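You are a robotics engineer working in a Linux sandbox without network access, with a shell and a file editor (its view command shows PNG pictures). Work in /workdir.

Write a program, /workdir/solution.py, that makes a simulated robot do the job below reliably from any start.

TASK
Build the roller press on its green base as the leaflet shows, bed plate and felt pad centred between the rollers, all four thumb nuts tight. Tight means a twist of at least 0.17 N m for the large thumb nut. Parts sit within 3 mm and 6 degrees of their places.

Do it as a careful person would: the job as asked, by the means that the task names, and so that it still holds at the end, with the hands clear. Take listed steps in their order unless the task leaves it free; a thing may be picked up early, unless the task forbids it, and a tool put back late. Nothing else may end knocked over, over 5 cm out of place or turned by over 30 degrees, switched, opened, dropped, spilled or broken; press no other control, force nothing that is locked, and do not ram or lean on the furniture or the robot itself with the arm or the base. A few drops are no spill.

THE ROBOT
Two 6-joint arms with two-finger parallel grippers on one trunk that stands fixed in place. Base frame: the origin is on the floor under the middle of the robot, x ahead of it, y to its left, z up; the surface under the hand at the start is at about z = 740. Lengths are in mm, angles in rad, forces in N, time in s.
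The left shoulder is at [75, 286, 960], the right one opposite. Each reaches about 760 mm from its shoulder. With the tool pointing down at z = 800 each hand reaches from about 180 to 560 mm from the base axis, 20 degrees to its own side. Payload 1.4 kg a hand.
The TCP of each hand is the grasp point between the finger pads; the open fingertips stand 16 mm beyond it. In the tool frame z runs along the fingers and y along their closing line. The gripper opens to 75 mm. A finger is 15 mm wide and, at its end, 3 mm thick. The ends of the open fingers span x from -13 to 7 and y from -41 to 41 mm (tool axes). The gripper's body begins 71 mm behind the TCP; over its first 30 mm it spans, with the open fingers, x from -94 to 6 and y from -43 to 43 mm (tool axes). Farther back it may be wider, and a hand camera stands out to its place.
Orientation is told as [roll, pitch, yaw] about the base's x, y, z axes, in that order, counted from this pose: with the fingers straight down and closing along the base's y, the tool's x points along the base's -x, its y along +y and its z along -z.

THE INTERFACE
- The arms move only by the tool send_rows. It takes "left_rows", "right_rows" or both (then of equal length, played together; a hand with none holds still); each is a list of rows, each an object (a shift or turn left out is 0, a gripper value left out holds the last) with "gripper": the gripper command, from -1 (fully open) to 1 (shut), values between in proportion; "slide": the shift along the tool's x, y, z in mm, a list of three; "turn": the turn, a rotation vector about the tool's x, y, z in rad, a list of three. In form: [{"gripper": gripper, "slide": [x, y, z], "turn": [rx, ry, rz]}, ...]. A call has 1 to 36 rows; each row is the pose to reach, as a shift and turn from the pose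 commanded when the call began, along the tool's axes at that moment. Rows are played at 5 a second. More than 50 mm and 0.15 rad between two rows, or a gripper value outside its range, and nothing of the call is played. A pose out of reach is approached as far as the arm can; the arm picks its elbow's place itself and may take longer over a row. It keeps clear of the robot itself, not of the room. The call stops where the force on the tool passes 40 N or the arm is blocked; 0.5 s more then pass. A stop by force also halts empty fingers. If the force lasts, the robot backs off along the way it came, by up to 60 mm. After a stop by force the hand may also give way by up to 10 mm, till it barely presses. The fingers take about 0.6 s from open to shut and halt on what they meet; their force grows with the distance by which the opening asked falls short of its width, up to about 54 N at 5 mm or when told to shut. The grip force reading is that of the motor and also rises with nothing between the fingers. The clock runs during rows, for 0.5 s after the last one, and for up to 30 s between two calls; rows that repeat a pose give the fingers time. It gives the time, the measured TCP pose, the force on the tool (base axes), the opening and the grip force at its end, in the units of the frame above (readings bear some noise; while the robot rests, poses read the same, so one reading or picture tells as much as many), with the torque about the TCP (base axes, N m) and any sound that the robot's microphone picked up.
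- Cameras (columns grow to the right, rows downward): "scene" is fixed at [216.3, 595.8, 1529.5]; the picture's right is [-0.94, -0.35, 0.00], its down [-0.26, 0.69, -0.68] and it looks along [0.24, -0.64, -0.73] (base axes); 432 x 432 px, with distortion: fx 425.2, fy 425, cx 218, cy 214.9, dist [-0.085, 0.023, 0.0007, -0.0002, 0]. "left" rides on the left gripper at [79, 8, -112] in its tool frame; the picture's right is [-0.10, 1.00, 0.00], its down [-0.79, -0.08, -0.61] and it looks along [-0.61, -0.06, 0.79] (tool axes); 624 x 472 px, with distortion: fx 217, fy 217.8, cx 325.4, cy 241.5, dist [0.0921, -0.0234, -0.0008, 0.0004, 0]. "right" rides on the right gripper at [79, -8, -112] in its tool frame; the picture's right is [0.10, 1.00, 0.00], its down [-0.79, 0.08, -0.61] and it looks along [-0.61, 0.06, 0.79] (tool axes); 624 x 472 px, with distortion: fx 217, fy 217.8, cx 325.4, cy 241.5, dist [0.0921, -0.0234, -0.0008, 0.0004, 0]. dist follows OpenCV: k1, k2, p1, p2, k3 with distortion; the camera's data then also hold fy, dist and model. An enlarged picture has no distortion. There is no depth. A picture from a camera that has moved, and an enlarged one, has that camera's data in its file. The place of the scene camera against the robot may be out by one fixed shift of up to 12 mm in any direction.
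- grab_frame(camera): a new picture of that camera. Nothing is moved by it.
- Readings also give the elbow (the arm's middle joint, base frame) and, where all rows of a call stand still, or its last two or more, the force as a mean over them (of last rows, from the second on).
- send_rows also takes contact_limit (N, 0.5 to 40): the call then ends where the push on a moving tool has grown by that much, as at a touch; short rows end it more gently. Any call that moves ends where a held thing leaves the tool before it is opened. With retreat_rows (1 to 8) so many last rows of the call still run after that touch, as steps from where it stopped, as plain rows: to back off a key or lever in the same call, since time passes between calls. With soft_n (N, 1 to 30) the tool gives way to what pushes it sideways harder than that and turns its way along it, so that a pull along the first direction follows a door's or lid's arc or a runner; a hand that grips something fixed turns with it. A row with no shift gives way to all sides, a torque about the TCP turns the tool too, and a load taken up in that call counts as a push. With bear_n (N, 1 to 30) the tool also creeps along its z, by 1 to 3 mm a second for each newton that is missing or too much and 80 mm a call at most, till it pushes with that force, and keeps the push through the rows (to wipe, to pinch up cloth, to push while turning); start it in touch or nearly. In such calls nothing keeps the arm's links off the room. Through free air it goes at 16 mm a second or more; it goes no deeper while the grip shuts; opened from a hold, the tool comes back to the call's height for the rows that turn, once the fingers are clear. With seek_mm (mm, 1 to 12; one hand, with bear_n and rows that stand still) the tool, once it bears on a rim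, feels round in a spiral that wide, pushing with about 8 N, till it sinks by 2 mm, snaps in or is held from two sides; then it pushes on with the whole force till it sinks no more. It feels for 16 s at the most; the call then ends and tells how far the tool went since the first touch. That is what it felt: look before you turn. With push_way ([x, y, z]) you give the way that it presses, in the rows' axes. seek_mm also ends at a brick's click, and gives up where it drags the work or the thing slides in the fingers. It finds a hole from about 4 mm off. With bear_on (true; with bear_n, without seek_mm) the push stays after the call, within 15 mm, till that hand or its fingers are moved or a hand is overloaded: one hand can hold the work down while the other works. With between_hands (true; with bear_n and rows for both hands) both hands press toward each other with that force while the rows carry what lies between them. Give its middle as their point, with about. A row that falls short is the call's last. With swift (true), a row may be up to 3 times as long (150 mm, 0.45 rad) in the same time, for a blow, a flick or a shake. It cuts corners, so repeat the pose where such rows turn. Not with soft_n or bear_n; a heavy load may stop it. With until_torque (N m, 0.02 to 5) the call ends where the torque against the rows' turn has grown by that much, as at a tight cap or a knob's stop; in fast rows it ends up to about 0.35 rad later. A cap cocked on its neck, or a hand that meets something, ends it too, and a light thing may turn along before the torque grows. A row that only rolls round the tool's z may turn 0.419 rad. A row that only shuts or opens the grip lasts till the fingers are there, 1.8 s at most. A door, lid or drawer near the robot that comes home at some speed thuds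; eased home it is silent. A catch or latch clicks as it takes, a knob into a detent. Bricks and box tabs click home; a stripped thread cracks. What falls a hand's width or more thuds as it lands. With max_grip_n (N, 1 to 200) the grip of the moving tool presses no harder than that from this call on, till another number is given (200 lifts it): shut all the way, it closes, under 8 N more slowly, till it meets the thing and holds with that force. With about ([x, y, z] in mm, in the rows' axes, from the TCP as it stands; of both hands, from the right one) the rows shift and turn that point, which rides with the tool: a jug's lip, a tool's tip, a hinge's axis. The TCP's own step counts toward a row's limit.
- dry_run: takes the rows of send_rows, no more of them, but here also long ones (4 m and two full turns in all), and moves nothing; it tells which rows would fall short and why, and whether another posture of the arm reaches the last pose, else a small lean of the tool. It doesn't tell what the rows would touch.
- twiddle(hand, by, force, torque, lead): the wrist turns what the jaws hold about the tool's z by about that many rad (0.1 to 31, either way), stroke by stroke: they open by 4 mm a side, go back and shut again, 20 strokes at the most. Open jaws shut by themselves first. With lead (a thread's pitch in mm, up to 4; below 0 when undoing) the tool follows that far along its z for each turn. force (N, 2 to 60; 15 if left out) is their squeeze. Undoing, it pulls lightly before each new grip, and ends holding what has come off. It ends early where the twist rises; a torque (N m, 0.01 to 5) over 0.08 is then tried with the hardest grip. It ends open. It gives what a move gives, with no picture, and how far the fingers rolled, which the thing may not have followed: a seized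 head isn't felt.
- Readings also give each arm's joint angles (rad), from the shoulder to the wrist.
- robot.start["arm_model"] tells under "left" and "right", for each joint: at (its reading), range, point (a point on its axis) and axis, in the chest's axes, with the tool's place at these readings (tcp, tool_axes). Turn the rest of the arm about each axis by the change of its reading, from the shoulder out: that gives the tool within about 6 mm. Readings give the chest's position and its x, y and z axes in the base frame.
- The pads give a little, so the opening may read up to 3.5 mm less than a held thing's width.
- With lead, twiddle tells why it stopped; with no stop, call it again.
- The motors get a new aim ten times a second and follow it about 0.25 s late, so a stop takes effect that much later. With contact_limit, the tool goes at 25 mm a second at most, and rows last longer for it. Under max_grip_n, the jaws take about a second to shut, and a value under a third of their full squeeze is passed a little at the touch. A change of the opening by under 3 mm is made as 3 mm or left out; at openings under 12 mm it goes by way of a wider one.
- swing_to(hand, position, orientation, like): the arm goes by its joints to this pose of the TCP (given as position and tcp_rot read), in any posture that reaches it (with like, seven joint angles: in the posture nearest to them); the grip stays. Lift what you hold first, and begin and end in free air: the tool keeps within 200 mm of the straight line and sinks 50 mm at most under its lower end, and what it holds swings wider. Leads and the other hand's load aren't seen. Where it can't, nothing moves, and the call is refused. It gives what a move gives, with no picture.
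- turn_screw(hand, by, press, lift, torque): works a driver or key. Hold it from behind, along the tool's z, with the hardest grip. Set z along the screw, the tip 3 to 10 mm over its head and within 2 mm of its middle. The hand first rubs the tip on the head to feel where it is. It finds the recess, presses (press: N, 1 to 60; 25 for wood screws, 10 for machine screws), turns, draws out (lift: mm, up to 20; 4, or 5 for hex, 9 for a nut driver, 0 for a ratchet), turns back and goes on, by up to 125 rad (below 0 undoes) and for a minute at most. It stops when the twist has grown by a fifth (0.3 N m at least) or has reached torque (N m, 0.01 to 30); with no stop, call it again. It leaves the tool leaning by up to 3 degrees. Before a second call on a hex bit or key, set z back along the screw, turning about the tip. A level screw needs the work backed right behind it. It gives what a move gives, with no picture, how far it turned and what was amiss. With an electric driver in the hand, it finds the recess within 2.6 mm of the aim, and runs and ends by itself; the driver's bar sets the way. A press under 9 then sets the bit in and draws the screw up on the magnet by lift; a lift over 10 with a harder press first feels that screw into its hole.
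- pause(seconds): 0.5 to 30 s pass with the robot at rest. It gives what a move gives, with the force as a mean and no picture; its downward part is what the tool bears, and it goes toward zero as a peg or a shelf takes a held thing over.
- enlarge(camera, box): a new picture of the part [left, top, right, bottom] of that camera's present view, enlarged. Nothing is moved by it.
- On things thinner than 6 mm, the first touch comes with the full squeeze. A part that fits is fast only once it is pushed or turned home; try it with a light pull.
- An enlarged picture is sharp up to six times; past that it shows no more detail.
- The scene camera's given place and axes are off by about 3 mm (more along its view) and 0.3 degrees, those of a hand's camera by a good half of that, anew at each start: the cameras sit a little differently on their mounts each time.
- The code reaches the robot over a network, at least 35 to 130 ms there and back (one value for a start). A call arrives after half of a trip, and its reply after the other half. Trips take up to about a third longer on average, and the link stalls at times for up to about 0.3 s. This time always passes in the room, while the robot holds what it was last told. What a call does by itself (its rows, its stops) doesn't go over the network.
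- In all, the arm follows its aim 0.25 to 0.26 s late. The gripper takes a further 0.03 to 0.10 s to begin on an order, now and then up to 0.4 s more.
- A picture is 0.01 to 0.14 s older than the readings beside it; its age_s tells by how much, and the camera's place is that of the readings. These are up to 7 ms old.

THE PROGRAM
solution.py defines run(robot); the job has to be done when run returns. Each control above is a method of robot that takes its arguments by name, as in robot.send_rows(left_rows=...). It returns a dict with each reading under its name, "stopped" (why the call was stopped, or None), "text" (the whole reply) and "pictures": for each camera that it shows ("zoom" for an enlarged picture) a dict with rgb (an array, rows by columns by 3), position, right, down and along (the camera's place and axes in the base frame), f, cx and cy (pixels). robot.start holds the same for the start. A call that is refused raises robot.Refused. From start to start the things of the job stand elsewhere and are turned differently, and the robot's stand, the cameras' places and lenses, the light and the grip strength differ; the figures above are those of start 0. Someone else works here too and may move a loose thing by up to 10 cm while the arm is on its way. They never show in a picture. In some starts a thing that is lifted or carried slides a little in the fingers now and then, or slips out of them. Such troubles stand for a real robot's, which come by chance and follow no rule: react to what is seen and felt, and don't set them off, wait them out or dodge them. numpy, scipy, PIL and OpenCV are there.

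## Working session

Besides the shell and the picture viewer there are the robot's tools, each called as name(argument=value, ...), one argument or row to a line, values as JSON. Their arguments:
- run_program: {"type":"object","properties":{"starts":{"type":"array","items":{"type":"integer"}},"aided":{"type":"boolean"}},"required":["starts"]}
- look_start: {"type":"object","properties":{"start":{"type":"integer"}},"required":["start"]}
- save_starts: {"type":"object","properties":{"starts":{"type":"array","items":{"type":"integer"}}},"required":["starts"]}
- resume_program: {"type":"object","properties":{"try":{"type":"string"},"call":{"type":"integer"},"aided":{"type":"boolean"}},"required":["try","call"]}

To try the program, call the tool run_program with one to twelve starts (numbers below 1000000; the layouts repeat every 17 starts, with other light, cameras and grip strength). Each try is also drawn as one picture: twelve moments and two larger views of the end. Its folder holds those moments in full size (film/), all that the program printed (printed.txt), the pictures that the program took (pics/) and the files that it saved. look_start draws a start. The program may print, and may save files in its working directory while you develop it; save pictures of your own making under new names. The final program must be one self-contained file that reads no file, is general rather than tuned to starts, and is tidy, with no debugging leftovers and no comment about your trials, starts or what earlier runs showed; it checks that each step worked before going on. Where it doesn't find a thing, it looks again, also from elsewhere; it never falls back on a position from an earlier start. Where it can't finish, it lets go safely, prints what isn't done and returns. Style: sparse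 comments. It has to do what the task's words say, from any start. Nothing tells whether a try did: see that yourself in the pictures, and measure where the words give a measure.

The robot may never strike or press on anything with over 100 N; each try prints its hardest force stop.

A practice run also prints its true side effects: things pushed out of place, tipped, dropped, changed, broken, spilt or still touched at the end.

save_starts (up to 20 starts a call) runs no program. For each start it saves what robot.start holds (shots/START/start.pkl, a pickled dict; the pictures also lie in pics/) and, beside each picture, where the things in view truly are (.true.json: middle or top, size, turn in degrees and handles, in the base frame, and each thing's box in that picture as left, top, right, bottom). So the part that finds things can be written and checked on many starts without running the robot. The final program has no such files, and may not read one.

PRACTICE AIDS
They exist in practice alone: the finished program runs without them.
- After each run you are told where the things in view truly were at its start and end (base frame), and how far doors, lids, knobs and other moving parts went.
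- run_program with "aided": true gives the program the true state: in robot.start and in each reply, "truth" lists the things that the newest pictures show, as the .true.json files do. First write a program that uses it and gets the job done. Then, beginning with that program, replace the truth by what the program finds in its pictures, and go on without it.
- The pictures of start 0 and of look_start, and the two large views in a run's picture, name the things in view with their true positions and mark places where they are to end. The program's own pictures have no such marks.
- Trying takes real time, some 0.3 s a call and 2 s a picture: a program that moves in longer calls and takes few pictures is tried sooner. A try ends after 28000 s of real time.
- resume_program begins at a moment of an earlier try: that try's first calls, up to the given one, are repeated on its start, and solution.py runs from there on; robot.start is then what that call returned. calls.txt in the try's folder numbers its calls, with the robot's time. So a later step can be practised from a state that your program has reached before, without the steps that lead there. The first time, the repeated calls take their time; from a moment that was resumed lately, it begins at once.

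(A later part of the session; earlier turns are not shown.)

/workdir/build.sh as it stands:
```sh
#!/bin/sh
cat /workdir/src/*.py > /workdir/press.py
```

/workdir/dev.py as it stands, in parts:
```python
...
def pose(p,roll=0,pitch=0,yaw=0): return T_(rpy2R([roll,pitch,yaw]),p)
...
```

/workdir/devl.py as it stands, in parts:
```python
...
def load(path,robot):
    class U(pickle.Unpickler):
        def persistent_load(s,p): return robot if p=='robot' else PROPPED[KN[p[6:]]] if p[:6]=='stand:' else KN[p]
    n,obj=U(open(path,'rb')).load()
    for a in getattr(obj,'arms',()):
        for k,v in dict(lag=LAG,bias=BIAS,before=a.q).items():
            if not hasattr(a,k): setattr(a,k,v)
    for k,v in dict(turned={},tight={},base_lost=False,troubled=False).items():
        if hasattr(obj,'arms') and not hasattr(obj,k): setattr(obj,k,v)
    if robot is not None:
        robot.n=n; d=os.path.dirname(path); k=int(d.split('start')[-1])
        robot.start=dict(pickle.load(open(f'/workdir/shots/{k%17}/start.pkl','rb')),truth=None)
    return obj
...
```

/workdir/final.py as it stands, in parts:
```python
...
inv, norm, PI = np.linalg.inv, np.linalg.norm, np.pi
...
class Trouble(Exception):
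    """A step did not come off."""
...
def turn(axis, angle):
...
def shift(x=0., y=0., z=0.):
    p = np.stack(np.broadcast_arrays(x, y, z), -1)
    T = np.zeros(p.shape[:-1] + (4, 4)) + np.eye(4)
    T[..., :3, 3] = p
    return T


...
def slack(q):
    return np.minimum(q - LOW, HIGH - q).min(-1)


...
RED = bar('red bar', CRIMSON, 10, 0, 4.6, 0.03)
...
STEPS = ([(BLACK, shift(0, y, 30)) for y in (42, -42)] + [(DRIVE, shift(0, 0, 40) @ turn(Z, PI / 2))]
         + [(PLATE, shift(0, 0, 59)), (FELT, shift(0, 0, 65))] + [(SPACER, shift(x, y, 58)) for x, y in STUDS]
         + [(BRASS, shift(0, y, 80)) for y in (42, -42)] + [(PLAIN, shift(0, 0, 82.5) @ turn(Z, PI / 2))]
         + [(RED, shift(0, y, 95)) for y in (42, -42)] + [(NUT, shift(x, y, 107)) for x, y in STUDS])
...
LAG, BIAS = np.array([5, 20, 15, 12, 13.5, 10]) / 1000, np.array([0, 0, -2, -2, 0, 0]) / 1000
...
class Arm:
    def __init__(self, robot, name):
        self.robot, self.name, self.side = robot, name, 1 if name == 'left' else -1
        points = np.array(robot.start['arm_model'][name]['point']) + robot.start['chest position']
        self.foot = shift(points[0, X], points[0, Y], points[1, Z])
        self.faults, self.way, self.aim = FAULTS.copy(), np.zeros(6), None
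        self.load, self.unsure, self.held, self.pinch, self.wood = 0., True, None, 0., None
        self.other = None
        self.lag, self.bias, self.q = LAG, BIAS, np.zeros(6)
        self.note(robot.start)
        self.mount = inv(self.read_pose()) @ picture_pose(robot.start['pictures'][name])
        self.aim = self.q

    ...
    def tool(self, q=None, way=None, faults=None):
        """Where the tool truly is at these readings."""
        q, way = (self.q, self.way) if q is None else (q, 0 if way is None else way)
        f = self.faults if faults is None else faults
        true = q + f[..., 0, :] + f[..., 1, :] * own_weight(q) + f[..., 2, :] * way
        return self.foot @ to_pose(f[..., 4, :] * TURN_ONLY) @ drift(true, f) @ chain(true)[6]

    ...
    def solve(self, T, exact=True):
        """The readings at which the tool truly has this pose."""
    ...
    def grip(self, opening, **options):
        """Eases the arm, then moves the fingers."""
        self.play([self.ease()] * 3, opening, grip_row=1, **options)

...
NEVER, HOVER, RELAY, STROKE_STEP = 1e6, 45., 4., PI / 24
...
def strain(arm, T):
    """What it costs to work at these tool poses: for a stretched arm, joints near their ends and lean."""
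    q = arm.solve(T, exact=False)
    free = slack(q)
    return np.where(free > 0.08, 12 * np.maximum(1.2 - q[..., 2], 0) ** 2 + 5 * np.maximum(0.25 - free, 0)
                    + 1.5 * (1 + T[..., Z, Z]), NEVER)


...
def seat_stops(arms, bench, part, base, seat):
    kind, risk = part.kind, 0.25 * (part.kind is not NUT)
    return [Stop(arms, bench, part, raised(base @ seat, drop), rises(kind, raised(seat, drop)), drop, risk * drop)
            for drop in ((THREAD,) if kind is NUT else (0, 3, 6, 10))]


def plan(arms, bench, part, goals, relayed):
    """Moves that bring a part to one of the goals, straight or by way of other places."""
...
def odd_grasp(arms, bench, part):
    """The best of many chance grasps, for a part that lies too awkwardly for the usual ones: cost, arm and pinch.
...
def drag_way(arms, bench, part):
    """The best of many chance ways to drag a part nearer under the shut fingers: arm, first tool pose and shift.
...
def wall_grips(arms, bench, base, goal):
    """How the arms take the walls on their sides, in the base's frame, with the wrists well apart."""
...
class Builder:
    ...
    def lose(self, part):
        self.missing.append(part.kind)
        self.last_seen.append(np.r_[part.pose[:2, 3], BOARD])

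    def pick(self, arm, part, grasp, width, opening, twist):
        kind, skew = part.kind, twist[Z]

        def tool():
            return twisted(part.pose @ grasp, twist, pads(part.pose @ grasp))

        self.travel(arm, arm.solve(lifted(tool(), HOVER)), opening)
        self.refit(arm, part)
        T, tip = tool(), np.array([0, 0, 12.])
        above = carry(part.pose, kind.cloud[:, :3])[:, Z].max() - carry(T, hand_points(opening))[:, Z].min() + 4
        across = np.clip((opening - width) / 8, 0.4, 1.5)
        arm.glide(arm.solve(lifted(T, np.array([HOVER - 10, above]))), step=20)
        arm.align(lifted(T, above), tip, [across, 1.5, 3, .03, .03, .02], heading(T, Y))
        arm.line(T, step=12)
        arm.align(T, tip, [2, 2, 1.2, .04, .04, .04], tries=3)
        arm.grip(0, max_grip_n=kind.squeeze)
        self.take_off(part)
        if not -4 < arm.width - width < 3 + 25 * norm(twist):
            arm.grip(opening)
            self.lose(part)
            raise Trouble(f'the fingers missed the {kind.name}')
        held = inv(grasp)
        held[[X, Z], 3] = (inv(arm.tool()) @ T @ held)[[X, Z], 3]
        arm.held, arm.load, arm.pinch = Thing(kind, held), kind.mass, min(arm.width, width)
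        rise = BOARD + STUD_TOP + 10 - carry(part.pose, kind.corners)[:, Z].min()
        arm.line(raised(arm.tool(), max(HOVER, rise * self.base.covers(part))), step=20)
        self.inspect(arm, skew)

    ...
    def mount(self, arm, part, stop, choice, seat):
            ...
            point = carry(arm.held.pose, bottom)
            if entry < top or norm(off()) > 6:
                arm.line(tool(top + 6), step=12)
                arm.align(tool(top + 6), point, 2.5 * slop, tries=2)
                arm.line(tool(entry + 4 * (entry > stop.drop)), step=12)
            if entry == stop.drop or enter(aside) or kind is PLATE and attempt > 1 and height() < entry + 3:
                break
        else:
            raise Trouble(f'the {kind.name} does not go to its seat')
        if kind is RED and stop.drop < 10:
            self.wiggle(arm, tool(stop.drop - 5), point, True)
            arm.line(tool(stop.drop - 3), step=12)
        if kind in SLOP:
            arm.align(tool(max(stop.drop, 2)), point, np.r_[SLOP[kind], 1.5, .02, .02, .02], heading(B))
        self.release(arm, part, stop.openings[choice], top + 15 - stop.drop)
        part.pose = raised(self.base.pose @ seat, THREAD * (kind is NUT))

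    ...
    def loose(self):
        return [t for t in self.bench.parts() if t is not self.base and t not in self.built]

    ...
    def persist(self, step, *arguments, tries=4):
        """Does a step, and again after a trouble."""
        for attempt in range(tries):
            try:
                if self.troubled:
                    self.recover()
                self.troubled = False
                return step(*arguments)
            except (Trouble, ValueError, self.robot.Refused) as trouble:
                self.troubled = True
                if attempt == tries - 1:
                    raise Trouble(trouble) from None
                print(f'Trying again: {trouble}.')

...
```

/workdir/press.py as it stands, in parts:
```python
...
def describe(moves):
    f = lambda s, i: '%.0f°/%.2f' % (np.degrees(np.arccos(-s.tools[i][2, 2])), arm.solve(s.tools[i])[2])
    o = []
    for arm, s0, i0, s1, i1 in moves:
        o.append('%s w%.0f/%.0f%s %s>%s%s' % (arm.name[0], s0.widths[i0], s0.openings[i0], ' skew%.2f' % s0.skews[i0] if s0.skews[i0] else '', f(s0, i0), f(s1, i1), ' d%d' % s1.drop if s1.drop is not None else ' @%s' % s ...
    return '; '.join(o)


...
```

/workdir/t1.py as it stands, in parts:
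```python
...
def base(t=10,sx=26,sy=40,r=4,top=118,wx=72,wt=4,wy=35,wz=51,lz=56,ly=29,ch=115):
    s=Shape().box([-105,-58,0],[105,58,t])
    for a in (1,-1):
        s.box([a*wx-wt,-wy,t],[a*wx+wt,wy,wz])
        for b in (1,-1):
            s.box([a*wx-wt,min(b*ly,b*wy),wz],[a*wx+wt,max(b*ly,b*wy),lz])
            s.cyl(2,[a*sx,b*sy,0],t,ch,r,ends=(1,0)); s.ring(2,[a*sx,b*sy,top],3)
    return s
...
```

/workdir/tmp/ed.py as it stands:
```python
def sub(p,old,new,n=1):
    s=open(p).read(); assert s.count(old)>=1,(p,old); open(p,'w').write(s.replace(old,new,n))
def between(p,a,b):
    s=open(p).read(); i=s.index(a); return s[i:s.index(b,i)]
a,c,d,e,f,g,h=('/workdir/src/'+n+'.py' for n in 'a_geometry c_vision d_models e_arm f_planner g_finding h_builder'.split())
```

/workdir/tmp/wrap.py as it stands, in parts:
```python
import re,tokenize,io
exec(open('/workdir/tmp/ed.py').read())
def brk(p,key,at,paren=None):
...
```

```bash
cd /workdir && python - <<'E'
exec(open('tmp/ed.py').read())
sub(f,'''    """What it costs to work at these tool poses: for a stretched arm, joints near their ends and lean."""
    q = arm.solve(T, exact=False)
    free = slack(q)
    return np.where(free > 0.08, 12 * np.maximum(1.2 - q[..., 2], 0) ** 2 + 5 * np.maximum(0.25 - free, 0)
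                    + 1.5 * (1 + T[..., Z, Z]), NEVER)
''','''    """What it costs to work at these tool poses: for a stretched arm, joints near their ends, lean and failed tries."""
    q = arm.solve(T, exact=False)
    free = slack(q)
    failed = sum((norm((T - U)[..., :2, 3], axis=-1) < 45) & (norm((T - U)[..., :3, :3], axis=(-2, -1)) < 0.7)
                 for U in arm.failures)
    return np.where(free > 0.08, 12 * np.maximum(1.2 - q[..., 2], 0) ** 2 + 5 * np.maximum(0.25 - free, 0)
                    + 1.5 * (1 + T[..., Z, Z]) + 0.6 * failed ** 2, NEVER)
''')
sub(e,"        self.other = None\n","        self.other, self.failures = None, []\n")
sub(h,'''            arm.grip(opening)
            self.lose(part)
''','''            arm.grip(opening)
            arm.failures.append(T)
            self.lose(part)
''')
sub(h,'''        else:
            raise Trouble(f'the {kind.name} does not go to its seat')''','''        else:
            arm.failures.append(arm.tool())
            raise Trouble(f'the {kind.name} does not go to its seat')''')
sub(h,'''        """Does a step, and again after a trouble."""
''','''        """Does a step, and again after a trouble."""
        for arm in self.arms:
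            arm.failures.clear()
''')
sub('devl.py',"dict(lag=LAG,bias=BIAS,before=a.q)","dict(lag=LAG,bias=BIAS,before=a.q,failures=[])")
sub('devl.py',"dict(turned={},","dict(due=None,turned={},")
E
./build.sh && python make_final.py && awk 'length>120' final.py; python - <<'E'
import sys; sys.path.insert(0,'/workdir')
from devl import *
press.note=lambda *a:None
b=load('/workdir/runs/054_start1040/s13.ck',None)
part=[t for t in b.loose() if t.kind is RED][0]
part.pose=shift(315,-135,756)@turn(Z,.13)@turn(X,PI/2)
flip = turn(Z, PI * (b.base.pose[X, Y] < 0)); seat=flip@STEPS[13][1]
for k in range(5):
    t0=time.time(); c,m=plan(b.arms,b.bench,part,seat_stops(b.arms,b.bench,part,b.base.pose,seat),True); print(round(c,2),describe(m),round(time.time()-t0,1))
    m[0][0].failures.append(m[0][1].tools[m[0][2]])
print(odd_grasp(b.arms,b.bench,part)[0]); print(wall_grips(b.arms,b.bench,b.base,b.base.pose).keys())
part.pose=shift(700,-135,754); print(drag_way(b.arms,b.bench,part)[2])
E
```

```text
13.51 l w10/34 40°/1.34>50°/2.69 @[370. 330. 785.]; l w14/38 60°/2.47>30°/1.91 d3 7.8
14.11 l w10/34 40°/1.34>50°/2.69 @[370. 330. 785.]; l w14/38 60°/2.47>30°/1.91 d3 7.6
15.91 l w10/34 40°/1.34>50°/2.69 @[370. 330. 785.]; l w14/38 60°/2.47>30°/1.91 d3 7.9
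18.23 l w10/49 skew0.50 50°/0.85>40°/1.48 @[430. 315. 785.]; l w14/38 60°/2.74>30°/1.91 d3 8.6
18.41 r w10/34 20°/1.70>20°/1.80 @[ 370. -180.  756.]; r w10/34 40°/2.16>50°/2.21 @[370. -75. 785.]; l w14/38 60°/1.88>30°/1.91 d3 8.8
0.9104220337686415
dict_keys([])
[ -80.301 -114.681    0.   ]
```

```bash
cd /workdir && sed -i 's/0.6 \* failed \*\* 2/1.2 * failed ** 2/' src/f_planner.py && ./build.sh && python make_final.py && python -m py_compile final.py && (python -m pyflakes final.py 2>&1 | head -5); awk 'length>120' final.py; grep -n -E "note\(|show\(|open\(|pickle|devl" final.py; cp final.py solution.py; cp final.py tmp/final_C.py; cp -r src tmp/src_ctx13b; md5sum solution.py; wc -l solution.py; sed -n 1,25p solution.py
```

```text
python3.13: No module named pyflakes
811:        self.note(robot.start)
821:    def note(self, reply):
875:            self.note(reply)
1028:            arm.note(reply)
1030:                arm.other.note(reply)
113f66c9c78ca262feecdb838ebb5b9d  solution.py
2368 solution.py
"""Builds the roller press. Lengths are in mm, angles in rad, poses are 4 x 4 matrices."""
import itertools
from contextlib import suppress

import cv2
import numpy as np
from scipy.spatial import ConvexHull
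from scipy.spatial.transform import Rotation

inv, norm, PI = np.linalg.inv, np.linalg.norm, np.pi
X, Y, Z = 0, 1, 2
AXES = np.eye(3)
RNG = np.random.default_rng(0)


class Trouble(Exception):
    """A step did not come off."""


# ---------------------------------------------------------------- geometry

def turn(axis, angle):
    angle = np.asarray(angle, float)
    T = np.zeros(angle.shape + (4, 4))
    i, j = (axis + 1) % 3, (axis + 2) % 3
```

run_program(
  starts=[2041,2046,2047,2050,2056,2042,2049,2051,2053,2040,2048,2052],
)

```text
start 2041: the program ran to its end; ended at 2574 s after 1373 calls; force stops 0; side effects: none; picture: runs/055_start2041/film.png
truly, at the start (base frame, mm): green press base middle [505.0, 40.0, 808.0], turned -90.0 degrees; black saddle middle [272.0, 258.0, 747.0], turned -74.0 degrees; brass saddle middle [341.0, 355.0, 759.0], turned 141.0 degrees; red bar middle [363.0, -158.0, 754.0], turned 89.0 degrees; black saddle middle [397.0, 220.0, 765.0], turned -90.0 degrees; brass saddle middle [397.0, 330.0, 759.0], turned -90.0 degrees; red bar middle [556.0, -104.0, 754.0], turned 7.0 degrees; drive roller middle [520.0, 226.0, 773.0], turned -90.0 degrees; press bed plate middle [570.0, -225.0, 761.0], turned -90.0 degrees; hard felt pad middle [478.0, -200.0, 759.0], turned -90.0 degrees; plain steel roller middle [520.0, 319.0, 773.0], turned -90.0 degrees; white spacer middle [340.0, -357.0, 761.0], turned 93.0 degrees; white spacer middle [428.0, -319.0, 761.0], turned 179.0 degrees; white spacer middle [324.0, -292.0, 761.0], turned -180.0 degrees; white spacer middle [478.0, -301.0, 761.0], turned 66.0 degrees; large thumb nut middle [355.0, 127.0, 756.0], turned -90.0 degrees
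truly, at the end (base frame, mm): green press base middle [417.0, -3.0, 808.0], turned -90.0 degrees; black saddle middle [374.0, -3.0, 779.0], turned 90.0 degrees; brass saddle middle [459.0, -2.0, 829.0], turned 90.0 degrees; red bar middle [459.0, -2.0, 844.0], turned 89.0 degrees; black saddle middle [459.0, -3.0, 779.0], turned -89.0 degrees; brass saddle middle [375.0, -3.0, 829.0], turned -90.0 degrees; red bar middle [375.0, -3.0, 844.0], turned 90.0 degrees; drive roller middle [416.0, -3.0, 789.0], turned -89.0 degrees; press bed plate middle [417.0, -3.0, 808.0], turned -90.0 degrees; hard felt pad middle [417.0, -2.0, 814.0], turned -90.0 degrees; plain steel roller middle [415.0, -2.0, 831.0], turned -90.0 degrees; white spacer middle [459.0, -29.0, 807.0], turned 153.0 degrees; white spacer middle [459.0, 24.0, 807.0], turned 98.0 degrees; white spacer middle [375.0, 23.0, 807.0], turned -28.0 degrees; white spacer middle [375.0, -29.0, 807.0], turned 108.0 degrees; large thumb nut middle [375.0, 23.0, 856.0], turned 39.0 degrees
Trying again: the black saddle slipped out of the fingers.
Trying again: the press bed plate is not where it was.
Trying again: the fingers missed the white spacer.
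The press is built. Twist at the nuts: 0.60 0.55 0.53 0.51 N m.

start 2046: the program ran to its end; ended at 2273 s after 1202 calls; force stops 0; side effects: none; picture: runs/055_start2046/film.png
truly, at the start (base frame, mm): green press base middle [455.0, 140.0, 808.0], turned -90.0 degrees; black saddle middle [217.0, 198.0, 747.0], turned 92.0 degrees; brass saddle middle [295.0, 430.0, 759.0], turned -90.0 degrees; red bar middle [302.0, -67.0, 754.0], turned -104.0 degrees; black saddle middle [347.0, 320.0, 765.0], turned -90.0 degrees; brass saddle middle [358.0, 467.0, 759.0], turned 127.0 degrees; red bar middle [590.0, -6.0, 745.0], turned -69.0 degrees; drive roller middle [470.0, 326.0, 773.0], turned -90.0 degrees; press bed plate middle [520.0, -125.0, 761.0], turned -90.0 degrees; hard felt pad middle [428.0, -100.0, 759.0], turned -90.0 degrees; plain steel roller middle [470.0, 419.0, 773.0], turned -90.0 degrees; white spacer middle [272.0, -280.0, 747.0], turned -174.0 degrees; white spacer middle [378.0, -188.0, 761.0], turned -152.0 degrees; white spacer middle [316.0, -207.0, 761.0], turned 6.0 degrees; white spacer middle [341.0, -112.0, 761.0], turned -124.0 degrees; large thumb nut middle [305.0, 227.0, 756.0], turned -90.0 degrees
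truly, at the end (base frame, mm): green press base middle [398.0, 85.0, 808.0], turned -90.0 degrees; black saddle middle [356.0, 85.0, 779.0], turned 90.0 degrees; brass saddle middle [441.0, 85.0, 829.0], turned -90.0 degrees; red bar middle [441.0, 85.0, 844.0], turned -89.0 degrees; black saddle middle [441.0, 86.0, 779.0], turned -90.0 degrees; brass saddle middle [357.0, 85.0, 829.0], turned 90.0 degrees; red bar middle [357.0, 85.0, 844.0], turned -90.0 degrees; drive roller middle [397.0, 86.0, 789.0], turned -89.0 degrees; press bed plate middle [399.0, 85.0, 808.0], turned -90.0 degrees; hard felt pad middle [399.0, 85.0, 814.0], turned -90.0 degrees; plain steel roller middle [397.0, 85.0, 831.0], turned -90.0 degrees; white spacer middle [356.0, 110.0, 807.0], turned 83.0 degrees; white spacer middle [440.0, 112.0, 807.0], turned -134.0 degrees; white spacer middle [356.0, 59.0, 807.0], turned -160.0 degrees; white spacer middle [441.0, 59.0, 807.0], turned 55.0 degrees; large thumb nut middle [440.0, 111.0, 856.0], turned -126.0 degrees
Trying again: the white spacer does not go to its seat.
Trying again: the brass saddle is not where it was.
Trying again: the red bar lay awkwardly.
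The press is built. Twist at the nuts: 0.52 0.50 0.60 0.54 N m.

start 2047: the program ran to its end; ended at 2306 s after 1180 calls; force stops 0; side effects: none; picture: runs/055_start2047/film.png
truly, at the start (base frame, mm): green press base middle [505.0, 190.0, 808.0], turned -90.0 degrees; black saddle middle [283.0, 369.0, 756.0], turned -88.0 degrees; brass saddle middle [318.0, 482.0, 759.0], turned -17.0 degrees; red bar middle [332.0, 32.0, 754.0], turned -12.0 degrees; black saddle middle [455.0, 577.0, 765.0], turned 41.0 degrees; brass saddle middle [397.0, 480.0, 759.0], turned -90.0 degrees; red bar middle [397.0, 10.0, 754.0], turned -90.0 degrees; drive roller middle [520.0, 376.0, 773.0], turned -90.0 degrees; press bed plate middle [570.0, -75.0, 761.0], turned -90.0 degrees; hard felt pad middle [478.0, -50.0, 759.0], turned -90.0 degrees; plain steel roller middle [520.0, 469.0, 773.0], turned -90.0 degrees; white spacer middle [485.0, -192.0, 761.0], turned 70.0 degrees; white spacer middle [501.0, -138.0, 761.0], turned 142.0 degrees; white spacer middle [353.0, -118.0, 761.0], turned 158.0 degrees; white spacer middle [379.0, -167.0, 761.0], turned 43.0 degrees; large thumb nut middle [355.0, 277.0, 756.0], turned -90.0 degrees
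truly, at the end (base frame, mm): green press base middle [451.0, 177.0, 808.0], turned -90.0 degrees; black saddle middle [493.0, 178.0, 779.0], turned -91.0 degrees; brass saddle middle [409.0, 177.0, 829.0], turned -91.0 degrees; red bar middle [493.0, 177.0, 844.0], turned 90.0 degrees; black saddle middle [408.0, 178.0, 779.0], turned -90.0 degrees; brass saddle middle [493.0, 177.0, 829.0], turned -90.0 degrees; red bar middle [409.0, 177.0, 844.0], turned -91.0 degrees; drive roller middle [451.0, 178.0, 789.0], turned -90.0 degrees; press bed plate middle [451.0, 179.0, 808.0], turned -91.0 degrees; hard felt pad middle [452.0, 177.0, 814.0], turned -92.0 degrees; plain steel roller middle [452.0, 178.0, 831.0], turned -90.0 degrees; white spacer middle [409.0, 203.0, 807.0], turned 145.0 degrees; white spacer middle [409.0, 151.0, 807.0], turned 169.0 degrees; white spacer middle [493.0, 152.0, 807.0], turned -170.0 degrees; white spacer middle [493.0, 203.0, 807.0], turned 106.0 degrees; large thumb nut middle [493.0, 152.0, 856.0], turned 77.0 degrees
Trying again: the white spacer is not where it was.
Trying again: the brass saddle does not go to its seat.
Trying again: the brass saddle slipped out of the fingers.
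The press is built. Twist at the nuts: 0.51 0.53 0.56 0.52 N m.

start 2050: the program ran to its end; ended at 2527 s after 1301 calls; force stops 0; side effects: none; picture: runs/055_start2050/film.png
truly, at the start (base frame, mm): green press base middle [505.0, 90.0, 808.0], turned -90.0 degrees; black saddle middle [285.0, 167.0, 762.0], turned 25.0 degrees; brass saddle middle [305.0, 425.0, 759.0], turned -80.0 degrees; red bar middle [600.0, 24.0, 754.0], turned 72.0 degrees; black saddle middle [283.0, 254.0, 762.0], turned -149.0 degrees; brass saddle middle [397.0, 380.0, 759.0], turned -90.0 degrees; red bar middle [391.0, -123.0, 754.0], turned -70.0 degrees; drive roller middle [520.0, 276.0, 773.0], turned -90.0 degrees; press bed plate middle [570.0, -175.0, 761.0], turned -90.0 degrees; hard felt pad middle [478.0, -150.0, 759.0], turned -90.0 degrees; plain steel roller middle [520.0, 369.0, 773.0], turned -90.0 degrees; white spacer middle [462.0, -243.0, 761.0], turned -155.0 degrees; white spacer middle [418.0, -193.0, 761.0], turned 166.0 degrees; white spacer middle [468.0, -281.0, 761.0], turned 153.0 degrees; white spacer middle [382.0, -331.0, 747.0], turned 10.0 degrees; large thumb nut middle [355.0, 177.0, 756.0], turned -90.0 degrees
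truly, at the end (base frame, mm): green press base middle [455.0, 113.0, 808.0], turned -91.0 degrees; black saddle middle [498.0, 111.0, 779.0], turned 88.0 degrees; brass saddle middle [413.0, 114.0, 829.0], turned -92.0 degrees; red bar middle [414.0, 114.0, 844.0], turned 88.0 degrees; black saddle middle [413.0, 114.0, 779.0], turned -91.0 degrees; brass saddle middle [498.0, 112.0, 829.0], turned -91.0 degrees; red bar middle [497.0, 112.0, 844.0], turned 88.0 degrees; drive roller middle [455.0, 113.0, 789.0], turned -92.0 degrees; press bed plate middle [456.0, 112.0, 808.0], turned -91.0 degrees; hard felt pad middle [456.0, 113.0, 814.0], turned -91.0 degrees; plain steel roller middle [454.0, 113.0, 831.0], turned -91.0 degrees; white spacer middle [498.0, 138.0, 807.0], turned -139.0 degrees; white spacer middle [497.0, 86.0, 807.0], turned -149.0 degrees; white spacer middle [412.0, 88.0, 807.0], turned 51.0 degrees; white spacer middle [414.0, 140.0, 807.0], turned 5.0 degrees; large thumb nut middle [497.0, 86.0, 856.0], turned 22.0 degrees
Trying again: the press bed plate is not where it was.
Trying again: the white spacer lay awkwardly.
Trying again: row 2 steps farther than a row can; nothing moved.
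Trying again: the red bar lay awkwardly.
The press is built. Twist at the nuts: 0.50 0.48 0.57 0.55 N m.

start 2056: the program ran to its end; ended at 2309 s after 1336 calls; force stops 0; side effects: none; picture: runs/055_start2056/film.png
truly, at the start (base frame, mm): green press base middle [555.0, 40.0, 808.0], turned -90.0 degrees; black saddle middle [331.0, 163.0, 762.0], turned -144.0 degrees; brass saddle middle [392.0, 371.0, 759.0], turned -91.0 degrees; red bar middle [381.0, -160.0, 754.0], turned -97.0 degrees; black saddle middle [321.0, -50.0, 747.0], turned -70.0 degrees; brass saddle middle [454.0, 354.0, 759.0], turned 60.0 degrees; red bar middle [494.0, -111.0, 754.0], turned -176.0 degrees; drive roller middle [570.0, 226.0, 773.0], turned -90.0 degrees; press bed plate middle [620.0, -225.0, 761.0], turned -90.0 degrees; hard felt pad middle [528.0, -200.0, 759.0], turned -90.0 degrees; plain steel roller middle [570.0, 319.0, 773.0], turned -90.0 degrees; white spacer middle [368.0, -318.0, 761.0], turned -50.0 degrees; white spacer middle [432.0, -241.0, 761.0], turned -106.0 degrees; white spacer middle [538.0, -293.0, 761.0], turned 175.0 degrees; white spacer middle [500.0, -332.0, 761.0], turned 154.0 degrees; large thumb nut middle [405.0, 127.0, 756.0], turned -90.0 degrees
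truly, at the end (base frame, mm): green press base middle [421.0, 38.0, 808.0], turned -91.0 degrees; black saddle middle [463.0, 37.0, 779.0], turned -91.0 degrees; brass saddle middle [463.0, 38.0, 829.0], turned -92.0 degrees; red bar middle [463.0, 38.0, 844.0], turned -92.0 degrees; black saddle middle [378.0, 39.0, 779.0], turned 89.0 degrees; brass saddle middle [379.0, 38.0, 829.0], turned -92.0 degrees; red bar middle [379.0, 39.0, 844.0], turned -92.0 degrees; drive roller middle [419.0, 38.0, 789.0], turned -91.0 degrees; press bed plate middle [421.0, 37.0, 808.0], turned -91.0 degrees; hard felt pad middle [420.0, 38.0, 814.0], turned -90.0 degrees; plain steel roller middle [419.0, 38.0, 831.0], turned -90.0 degrees; white spacer middle [462.0, 11.0, 807.0], turned -55.0 degrees; white spacer middle [463.0, 64.0, 807.0], turned 178.0 degrees; white spacer middle [379.0, 65.0, 807.0], turned 88.0 degrees; white spacer middle [378.0, 12.0, 807.0], turned -159.0 degrees; large thumb nut middle [462.0, 12.0, 856.0], turned 83.0 degrees
The press is built. Twist at the nuts: 0.51 0.56 0.55 0.48 N m.

start 2042: the program ran to its end; ended at 2053 s after 1075 calls; force stops 0; side effects: none; picture: runs/055_start2042/film.png
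truly, at the start (base frame, mm): green press base middle [555.0, 40.0, 808.0], turned -90.0 degrees; black saddle middle [406.0, 216.0, 765.0], turned -177.0 degrees; brass saddle middle [357.0, 375.0, 759.0], turned 33.0 degrees; red bar middle [395.0, -140.0, 754.0], turned -90.0 degrees; black saddle middle [365.0, 115.0, 765.0], turned -86.0 degrees; brass saddle middle [457.0, 393.0, 759.0], turned -9.0 degrees; red bar middle [461.0, -164.0, 754.0], turned -60.0 degrees; drive roller middle [570.0, 226.0, 773.0], turned -90.0 degrees; press bed plate middle [620.0, -225.0, 761.0], turned -90.0 degrees; hard felt pad middle [528.0, -200.0, 759.0], turned -90.0 degrees; plain steel roller middle [570.0, 319.0, 773.0], turned -90.0 degrees; white spacer middle [427.0, -241.0, 761.0], turned -157.0 degrees; white spacer middle [460.0, -244.0, 761.0], turned -101.0 degrees; white spacer middle [693.0, -292.0, 752.0], turned 36.0 degrees; white spacer middle [518.0, -290.0, 761.0], turned -45.0 degrees; large thumb nut middle [405.0, 127.0, 756.0], turned -90.0 degrees
truly, at the end (base frame, mm): green press base middle [421.0, 66.0, 808.0], turned -90.0 degrees; black saddle middle [379.0, 67.0, 779.0], turned 89.0 degrees; brass saddle middle [464.0, 66.0, 829.0], turned 89.0 degrees; red bar middle [463.0, 67.0, 844.0], turned -90.0 degrees; black saddle middle [463.0, 65.0, 779.0], turned -91.0 degrees; brass saddle middle [379.0, 67.0, 829.0], turned -91.0 degrees; red bar middle [380.0, 66.0, 844.0], turned 89.0 degrees; drive roller middle [420.0, 66.0, 789.0], turned -91.0 degrees; press bed plate middle [421.0, 67.0, 808.0], turned -91.0 degrees; hard felt pad middle [421.0, 66.0, 814.0], turned -91.0 degrees; plain steel roller middle [422.0, 67.0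, 831.0], turned -91.0 degrees; white spacer middle [380.0, 41.0, 807.0], turned 97.0 degrees; white spacer middle [463.0, 92.0, 807.0], turned -68.0 degrees; white spacer middle [380.0, 92.0, 807.0], turned 28.0 degrees; white spacer middle [464.0, 40.0, 807.0], turned -9.0 degrees; large thumb nut middle [463.0, 40.0, 856.0], turned -173.0 degrees
Trying again: the large thumb nut is not where it was.
The press is built. Twist at the nuts: 0.57 0.59 0.61 0.56 N m.

start 2049: the program ran to its end; ended at 2215 s after 1148 calls; force stops 0; side effects: none; picture: runs/055_start2049/film.png
truly, at the start (base frame, mm): green press base middle [455.0, 140.0, 808.0], turned -90.0 degrees; black saddle middle [213.0, 340.0, 747.0], turned 119.0 degrees; brass saddle middle [266.0, 461.0, 759.0], turned -89.0 degrees; red bar middle [568.0, 59.0, 754.0], turned -157.0 degrees; black saddle middle [218.0, 246.0, 747.0], turned -60.0 degrees; brass saddle middle [347.0, 430.0, 759.0], turned -90.0 degrees; red bar middle [348.0, -16.0, 754.0], turned 0.0 degrees; drive roller middle [470.0, 326.0, 773.0], turned -90.0 degrees; press bed plate middle [520.0, -125.0, 761.0], turned -90.0 degrees; hard felt pad middle [428.0, -100.0, 759.0], turned -90.0 degrees; plain steel roller middle [470.0, 419.0, 773.0], turned -90.0 degrees; white spacer middle [446.0, -245.0, 761.0], turned 133.0 degrees; white spacer middle [315.0, -163.0, 761.0], turned -36.0 degrees; white spacer middle [358.0, -193.0, 761.0], turned -32.0 degrees; white spacer middle [402.0, -191.0, 761.0], turned -150.0 degrees; large thumb nut middle [305.0, 227.0, 756.0], turned -90.0 degrees
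truly, at the end (base frame, mm): green press base middle [399.0, 127.0, 808.0], turned -90.0 degrees; black saddle middle [441.0, 128.0, 779.0], turned -89.0 degrees; brass saddle middle [358.0, 127.0, 829.0], turned 90.0 degrees; red bar middle [357.0, 128.0, 844.0], turned 90.0 degrees; black saddle middle [357.0, 128.0, 779.0], turned -90.0 degrees; brass saddle middle [441.0, 128.0, 829.0], turned -89.0 degrees; red bar middle [442.0, 128.0, 844.0], turned -90.0 degrees; drive roller middle [399.0, 128.0, 789.0], turned -90.0 degrees; press bed plate middle [399.0, 127.0, 808.0], turned -89.0 degrees; hard felt pad middle [399.0, 127.0, 814.0], turned -90.0 degrees; plain steel roller middle [399.0, 127.0, 831.0], turned -90.0 degrees; white spacer middle [357.0, 153.0, 807.0], turned 57.0 degrees; white spacer middle [442.0, 102.0, 807.0], turned -158.0 degrees; white spacer middle [442.0, 154.0, 807.0], turned 22.0 degrees; white spacer middle [358.0, 101.0, 807.0], turned -121.0 degrees; large thumb nut middle [442.0, 102.0, 856.0], turned -123.0 degrees
Trying again: the left arm did not get there: a pose was out of reach.
Trying again: the black saddle lay awkwardly.
Trying again: the red bar slipped out of the fingers.
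Trying again: the red bar lay awkwardly.
Trying again: the red bar is not where it was.
The press is built. Twist at the nuts: 0.55 0.56 0.58 0.50 N m.

start 2051: the program ran to its end; ended at 2467 s after 1272 calls; force stops 0; side effects: none; picture: runs/055_start2051/film.png
truly, at the start (base frame, mm): green press base middle [455.0, 90.0, 808.0], turned -90.0 degrees; black saddle middle [237.0, 242.0, 763.0], turned -174.0 degrees; brass saddle middle [264.0, 389.0, 759.0], turned 89.0 degrees; red bar middle [303.0, -135.0, 754.0], turned 166.0 degrees; black saddle middle [218.0, 135.0, 747.0], turned -119.0 degrees; brass saddle middle [317.0, 391.0, 759.0], turned 75.0 degrees; red bar middle [411.0, -50.0, 754.0], turned -176.0 degrees; drive roller middle [470.0, 276.0, 773.0], turned -90.0 degrees; press bed plate middle [520.0, -175.0, 761.0], turned -90.0 degrees; hard felt pad middle [428.0, -150.0, 759.0], turned -90.0 degrees; plain steel roller middle [470.0, 369.0, 773.0], turned -90.0 degrees; white spacer middle [278.0, -260.0, 761.0], turned 79.0 degrees; white spacer middle [271.0, -228.0, 761.0], turned -99.0 degrees; white spacer middle [404.0, -245.0, 761.0], turned 18.0 degrees; white spacer middle [450.0, -255.0, 761.0], turned -98.0 degrees; large thumb nut middle [305.0, 177.0, 756.0], turned -90.0 degrees
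truly, at the end (base frame, mm): green press base middle [398.0, 90.0, 808.0], turned -90.0 degrees; black saddle middle [440.0, 90.0, 779.0], turned -90.0 degrees; brass saddle middle [441.0, 91.0, 829.0], turned -91.0 degrees; red bar middle [356.0, 91.0, 844.0], turned 89.0 degrees; black saddle middle [356.0, 90.0, 779.0], turned 90.0 degrees; brass saddle middle [356.0, 91.0, 829.0], turned -91.0 degrees; red bar middle [441.0, 90.0, 844.0], turned 90.0 degrees; drive roller middle [397.0, 89.0, 789.0], turned -90.0 degrees; press bed plate middle [398.0, 90.0, 808.0], turned -90.0 degrees; hard felt pad middle [397.0, 91.0, 814.0], turned -91.0 degrees; plain steel roller middle [397.0, 91.0, 831.0], turned -90.0 degrees; white spacer middle [440.0, 65.0, 807.0], turned 110.0 degrees; white spacer middle [357.0, 116.0, 807.0], turned -128.0 degrees; white spacer middle [440.0, 116.0, 807.0], turned 67.0 degrees; white spacer middle [356.0, 65.0, 807.0], turned -48.0 degrees; large thumb nut middle [356.0, 64.0, 856.0], turned 108.0 degrees
Trying again: the white spacer is not in its place.
Trying again: the white spacer lay awkwardly.
Trying again: the white spacer lay awkwardly.
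Trying again: the white spacer lay awkwardly.
Trying again: the brass saddle is not where it was.
Trying again: the large thumb nut does not go to its seat.
The press is built. Twist at the nuts: 0.54 0.50 0.57 0.53 N m.

start 2053: the program ran to its end; ended at 2126 s after 1086 calls; force stops 0; side effects: none; picture: runs/055_start2053/film.png
truly, at the start (base frame, mm): green press base middle [492.0, 133.0, 808.0], turned 111.0 degrees; black saddle middle [270.0, 325.0, 747.0], turned 82.0 degrees; brass saddle middle [305.0, 478.0, 759.0], turned 115.0 degrees; red bar middle [351.0, -3.0, 754.0], turned 142.0 degrees; black saddle middle [397.0, 320.0, 765.0], turned -90.0 degrees; brass saddle middle [413.0, 489.0, 759.0], turned 176.0 degrees; red bar middle [647.0, -38.0, 745.0], turned -96.0 degrees; drive roller middle [520.0, 326.0, 773.0], turned -90.0 degrees; press bed plate middle [570.0, -125.0, 761.0], turned -90.0 degrees; hard felt pad middle [478.0, -100.0, 759.0], turned -90.0 degrees; plain steel roller middle [520.0, 419.0, 773.0], turned -90.0 degrees; white spacer middle [322.0, -121.0, 761.0], turned 165.0 degrees; white spacer middle [388.0, -271.0, 752.0], turned 32.0 degrees; white spacer middle [637.0, -171.0, 752.0], turned 109.0 degrees; white spacer middle [449.0, -251.0, 761.0], turned 9.0 degrees; large thumb nut middle [355.0, 227.0, 756.0], turned -90.0 degrees
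truly, at the end (base frame, mm): green press base middle [446.0, 118.0, 808.0], turned 111.0 degrees; black saddle middle [407.0, 103.0, 779.0], turned 111.0 degrees; brass saddle middle [486.0, 134.0, 829.0], turned -69.0 degrees; red bar middle [486.0, 132.0, 844.0], turned 109.0 degrees; black saddle middle [486.0, 132.0, 779.0], turned -70.0 degrees; brass saddle middle [407.0, 104.0, 829.0], turned 110.0 degrees; red bar middle [407.0, 104.0, 844.0], turned 110.0 degrees; drive roller middle [445.0, 117.0, 789.0], turned -69.0 degrees; press bed plate middle [445.0, 119.0, 808.0], turned -69.0 degrees; hard felt pad middle [446.0, 118.0, 814.0], turned -70.0 degrees; plain steel roller middle [445.0, 118.0, 831.0], turned -70.0 degrees; white spacer middle [495.0, 109.0, 807.0], turned 38.0 degrees; white spacer middle [477.0, 158.0, 807.0], turned -16.0 degrees; white spacer middle [416.0, 78.0, 807.0], turned -178.0 degrees; large thumb nut middle [477.0, 157.0, 856.0], turned 57.0 degrees; large thumb nut middle [495.0, 108.0, 856.0], turned 106.0 degrees
Trying again: the brass saddle slipped out of the fingers.
Trying again: the red bar lay awkwardly.
Trying again: the red bar slipped out of the fingers.
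The press is built. Twist at the nuts: 0.54 0.58 0.52 0.59 N m.

start 2040: the program ran to its end; ended at 2313 s after 1209 calls; force stops 0; side effects: none; picture: runs/055_start2040/film.png
truly, at the start (base frame, mm): green press base middle [555.0, -10.0, 808.0], turned -90.0 degrees; black saddle middle [328.0, 44.0, 747.0], turned 87.0 degrees; brass saddle middle [395.0, 280.0, 759.0], turned -90.0 degrees; red bar middle [395.0, -190.0, 754.0], turned -90.0 degrees; black saddle middle [334.0, 269.0, 762.0], turned 20.0 degrees; brass saddle middle [426.0, 285.0, 759.0], turned -90.0 degrees; red bar middle [465.0, -168.0, 754.0], turned 89.0 degrees; drive roller middle [570.0, 176.0, 773.0], turned -90.0 degrees; press bed plate middle [620.0, -275.0, 761.0], turned -90.0 degrees; hard felt pad middle [528.0, -250.0, 759.0], turned -90.0 degrees; plain steel roller middle [570.0, 269.0, 773.0], turned -90.0 degrees; white spacer middle [499.0, -386.0, 761.0], turned 40.0 degrees; white spacer middle [441.0, -418.0, 752.0], turned -40.0 degrees; white spacer middle [467.0, -379.0, 761.0], turned 165.0 degrees; white spacer middle [681.0, -317.0, 752.0], turned -172.0 degrees; large thumb nut middle [404.0, 88.0, 756.0], turned 170.0 degrees
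truly, at the end (base frame, mm): green press base middle [434.0, 51.0, 808.0], turned -93.0 degrees; black saddle middle [392.0, 54.0, 779.0], turned -93.0 degrees; brass saddle middle [476.0, 49.0, 829.0], turned 87.0 degrees; red bar middle [392.0, 53.0, 844.0], turned -95.0 degrees; black saddle middle [475.0, 49.0, 779.0], turned 86.0 degrees; brass saddle middle [391.0, 53.0, 829.0], turned -94.0 degrees; red bar middle [475.0, 49.0, 844.0], turned 86.0 degrees; drive roller middle [434.0, 51.0, 789.0], turned -94.0 degrees; press bed plate middle [434.0, 51.0, 808.0], turned -93.0 degrees; hard felt pad middle [434.0, 50.0, 814.0], turned -93.0 degrees; plain steel roller middle [432.0, 51.0, 831.0], turned -93.0 degrees; white spacer middle [477.0, 74.0, 807.0], turned 37.0 degrees; white spacer middle [474.0, 23.0, 807.0], turned -11.0 degrees; white spacer middle [390.0, 27.0, 807.0], turned -146.0 degrees; white spacer middle [394.0, 80.0, 807.0], turned -131.0 degrees; large thumb nut middle [477.0, 75.0, 856.0], turned -22.0 degrees
Trying again: the fingers missed the black saddle.
Trying again: the white spacer is not where it was.
Trying again: the white spacer lay awkwardly.
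Trying again: the large thumb nut slipped out of the fingers.
The press is built. Twist at the nuts: 0.55 0.59 0.49 0.52 N m.

start 2048: the program ran to its end; ended at 2114 s after 1100 calls; force stops 0; side effects: none; picture: runs/055_start2048/film.png
truly, at the start (base frame, mm): green press base middle [455.0, 40.0, 808.0], turned -90.0 degrees; black saddle middle [230.0, 185.0, 761.0], turned 46.0 degrees; brass saddle middle [269.0, 322.0, 759.0], turned 58.0 degrees; red bar middle [295.0, -140.0, 754.0], turned -90.0 degrees; black saddle middle [434.0, 428.0, 765.0], turned 68.0 degrees; brass saddle middle [347.0, 330.0, 759.0], turned -90.0 degrees; red bar middle [585.0, -124.0, 745.0], turned 90.0 degrees; drive roller middle [470.0, 226.0, 773.0], turned -90.0 degrees; press bed plate middle [520.0, -225.0, 761.0], turned -90.0 degrees; hard felt pad middle [428.0, -200.0, 759.0], turned -90.0 degrees; plain steel roller middle [470.0, 319.0, 773.0], turned -90.0 degrees; white spacer middle [431.0, -328.0, 761.0], turned -172.0 degrees; white spacer middle [397.0, -341.0, 761.0], turned -10.0 degrees; white spacer middle [376.0, -258.0, 761.0], turned -87.0 degrees; white spacer middle [345.0, -239.0, 761.0], turned -45.0 degrees; large thumb nut middle [305.0, 127.0, 756.0], turned -90.0 degrees
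truly, at the end (base frame, mm): green press base middle [404.0, 56.0, 808.0], turned -90.0 degrees; black saddle middle [446.0, 56.0, 779.0], turned 89.0 degrees; brass saddle middle [362.0, 56.0, 829.0], turned -91.0 degrees; red bar middle [446.0, 57.0, 844.0], turned -91.0 degrees; black saddle middle [361.0, 55.0, 779.0], turned -90.0 degrees; brass saddle middle [446.0, 57.0, 829.0], turned -90.0 degrees; red bar middle [362.0, 56.0, 844.0], turned 89.0 degrees; drive roller middle [403.0, 56.0, 789.0], turned -89.0 degrees; press bed plate middle [404.0, 55.0, 808.0], turned -89.0 degrees; hard felt pad middle [403.0, 56.0, 814.0], turned -90.0 degrees; plain steel roller middle [406.0, 56.0, 831.0], turned -90.0 degrees; white spacer middle [446.0, 82.0, 807.0], turned 102.0 degrees; white spacer middle [445.0, 30.0, 807.0], turned 18.0 degrees; white spacer middle [362.0, 31.0, 807.0], turned 42.0 degrees; white spacer middle [362.0, 82.0, 807.0], turned -135.0 degrees; large thumb nut middle [446.0, 30.0, 856.0], turned -134.0 degrees
Trying again: the red bar lay awkwardly.
Trying again: the large thumb nut is not where it was.
The press is built. Twist at the nuts: 0.58 0.52 0.49 0.61 N m.

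start 2052: the program ran to its end; ended at 2587 s after 1361 calls; force stops 0; side effects: none; picture: runs/055_start2052/film.png
truly, at the start (base frame, mm): green press base middle [555.0, 90.0, 808.0], turned -90.0 degrees; black saddle middle [331.0, 172.0, 761.0], turned -56.0 degrees; brass saddle middle [369.0, 416.0, 759.0], turned -161.0 degrees; red bar middle [395.0, -90.0, 754.0], turned -90.0 degrees; black saddle middle [322.0, 289.0, 747.0], turned -107.0 degrees; brass saddle middle [447.0, 380.0, 759.0], turned -90.0 degrees; red bar middle [665.0, 67.0, 754.0], turned 165.0 degrees; drive roller middle [570.0, 276.0, 773.0], turned -90.0 degrees; press bed plate middle [620.0, -175.0, 761.0], turned -90.0 degrees; hard felt pad middle [528.0, -150.0, 759.0], turned -90.0 degrees; plain steel roller middle [570.0, 369.0, 773.0], turned -90.0 degrees; white spacer middle [570.0, -265.0, 761.0], turned 22.0 degrees; white spacer middle [464.0, -199.0, 761.0], turned -30.0 degrees; white spacer middle [408.0, -283.0, 761.0], turned 148.0 degrees; white spacer middle [526.0, -243.0, 761.0], turned -127.0 degrees; large thumb nut middle [405.0, 177.0, 756.0], turned -90.0 degrees
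truly, at the end (base frame, mm): green press base middle [445.0, 115.0, 808.0], turned -91.0 degrees; black saddle middle [488.0, 114.0, 779.0], turned 89.0 degrees; brass saddle middle [488.0, 115.0, 829.0], turned -91.0 degrees; red bar middle [487.0, 114.0, 844.0], turned -92.0 degrees; black saddle middle [403.0, 116.0, 779.0], turned 89.0 degrees; brass saddle middle [403.0, 116.0, 829.0], turned -92.0 degrees; red bar middle [404.0, 116.0, 844.0], turned 88.0 degrees; drive roller middle [446.0, 115.0, 789.0], turned -91.0 degrees; press bed plate middle [446.0, 116.0, 808.0], turned -91.0 degrees; hard felt pad middle [446.0, 115.0, 814.0], turned -91.0 degrees; plain steel roller middle [445.0, 116.0, 831.0], turned -91.0 degrees; white spacer middle [404.0, 141.0, 807.0], turned 48.0 degrees; white spacer middle [487.0, 88.0, 807.0], turned 17.0 degrees; white spacer middle [403.0, 90.0, 807.0], turned 6.0 degrees; white spacer middle [488.0, 140.0, 807.0], turned -160.0 degrees; large thumb nut middle [403.0, 90.0, 856.0], turned -86.0 degrees
Trying again: the large thumb nut is not where it was.
Trying again: the red bar slipped out of the fingers.
Trying again: the red bar does not go to its seat.
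The press is built. Twist at the nuts: 0.54 0.54 0.49 0.51 N m.
```

```bash
cd /workdir && md5sum solution.py final.py tmp/final_C.py && wc -l solution.py && ls -d runs/055_* && ls runs/055_start2041 runs/055_start2041/film && grep -nE "open\(|pickle|imwrite|np\.save|np\.load|truth|import " solution.py | head -30
```

```text
113f66c9c78ca262feecdb838ebb5b9d  solution.py
113f66c9c78ca262feecdb838ebb5b9d  final.py
113f66c9c78ca262feecdb838ebb5b9d  tmp/final_C.py
2368 solution.py
runs/055_start2040
runs/055_start2041
runs/055_start2042
runs/055_start2046
runs/055_start2047
runs/055_start2048
runs/055_start2049
runs/055_start2050
runs/055_start2051
runs/055_start2052
runs/055_start2053
runs/055_start2056
runs/055_start2041:
calls.txt
film
film.png
pics
printed.txt
solution.py

runs/055_start2041/film:
00_0s.png
01_69s.png
02_144s.png
03_228s.png
04_374s.png
05_581s.png
06_896s.png
07_1112s.png
08_1374s.png
09_1699s.png
10_2200s.png
11_2574s.png
2:import itertools
3:from contextlib import suppress
5:import cv2
6:import numpy as np
7:from scipy.spatial import ConvexHull
8:from scipy.spatial.transform import Rotation
```

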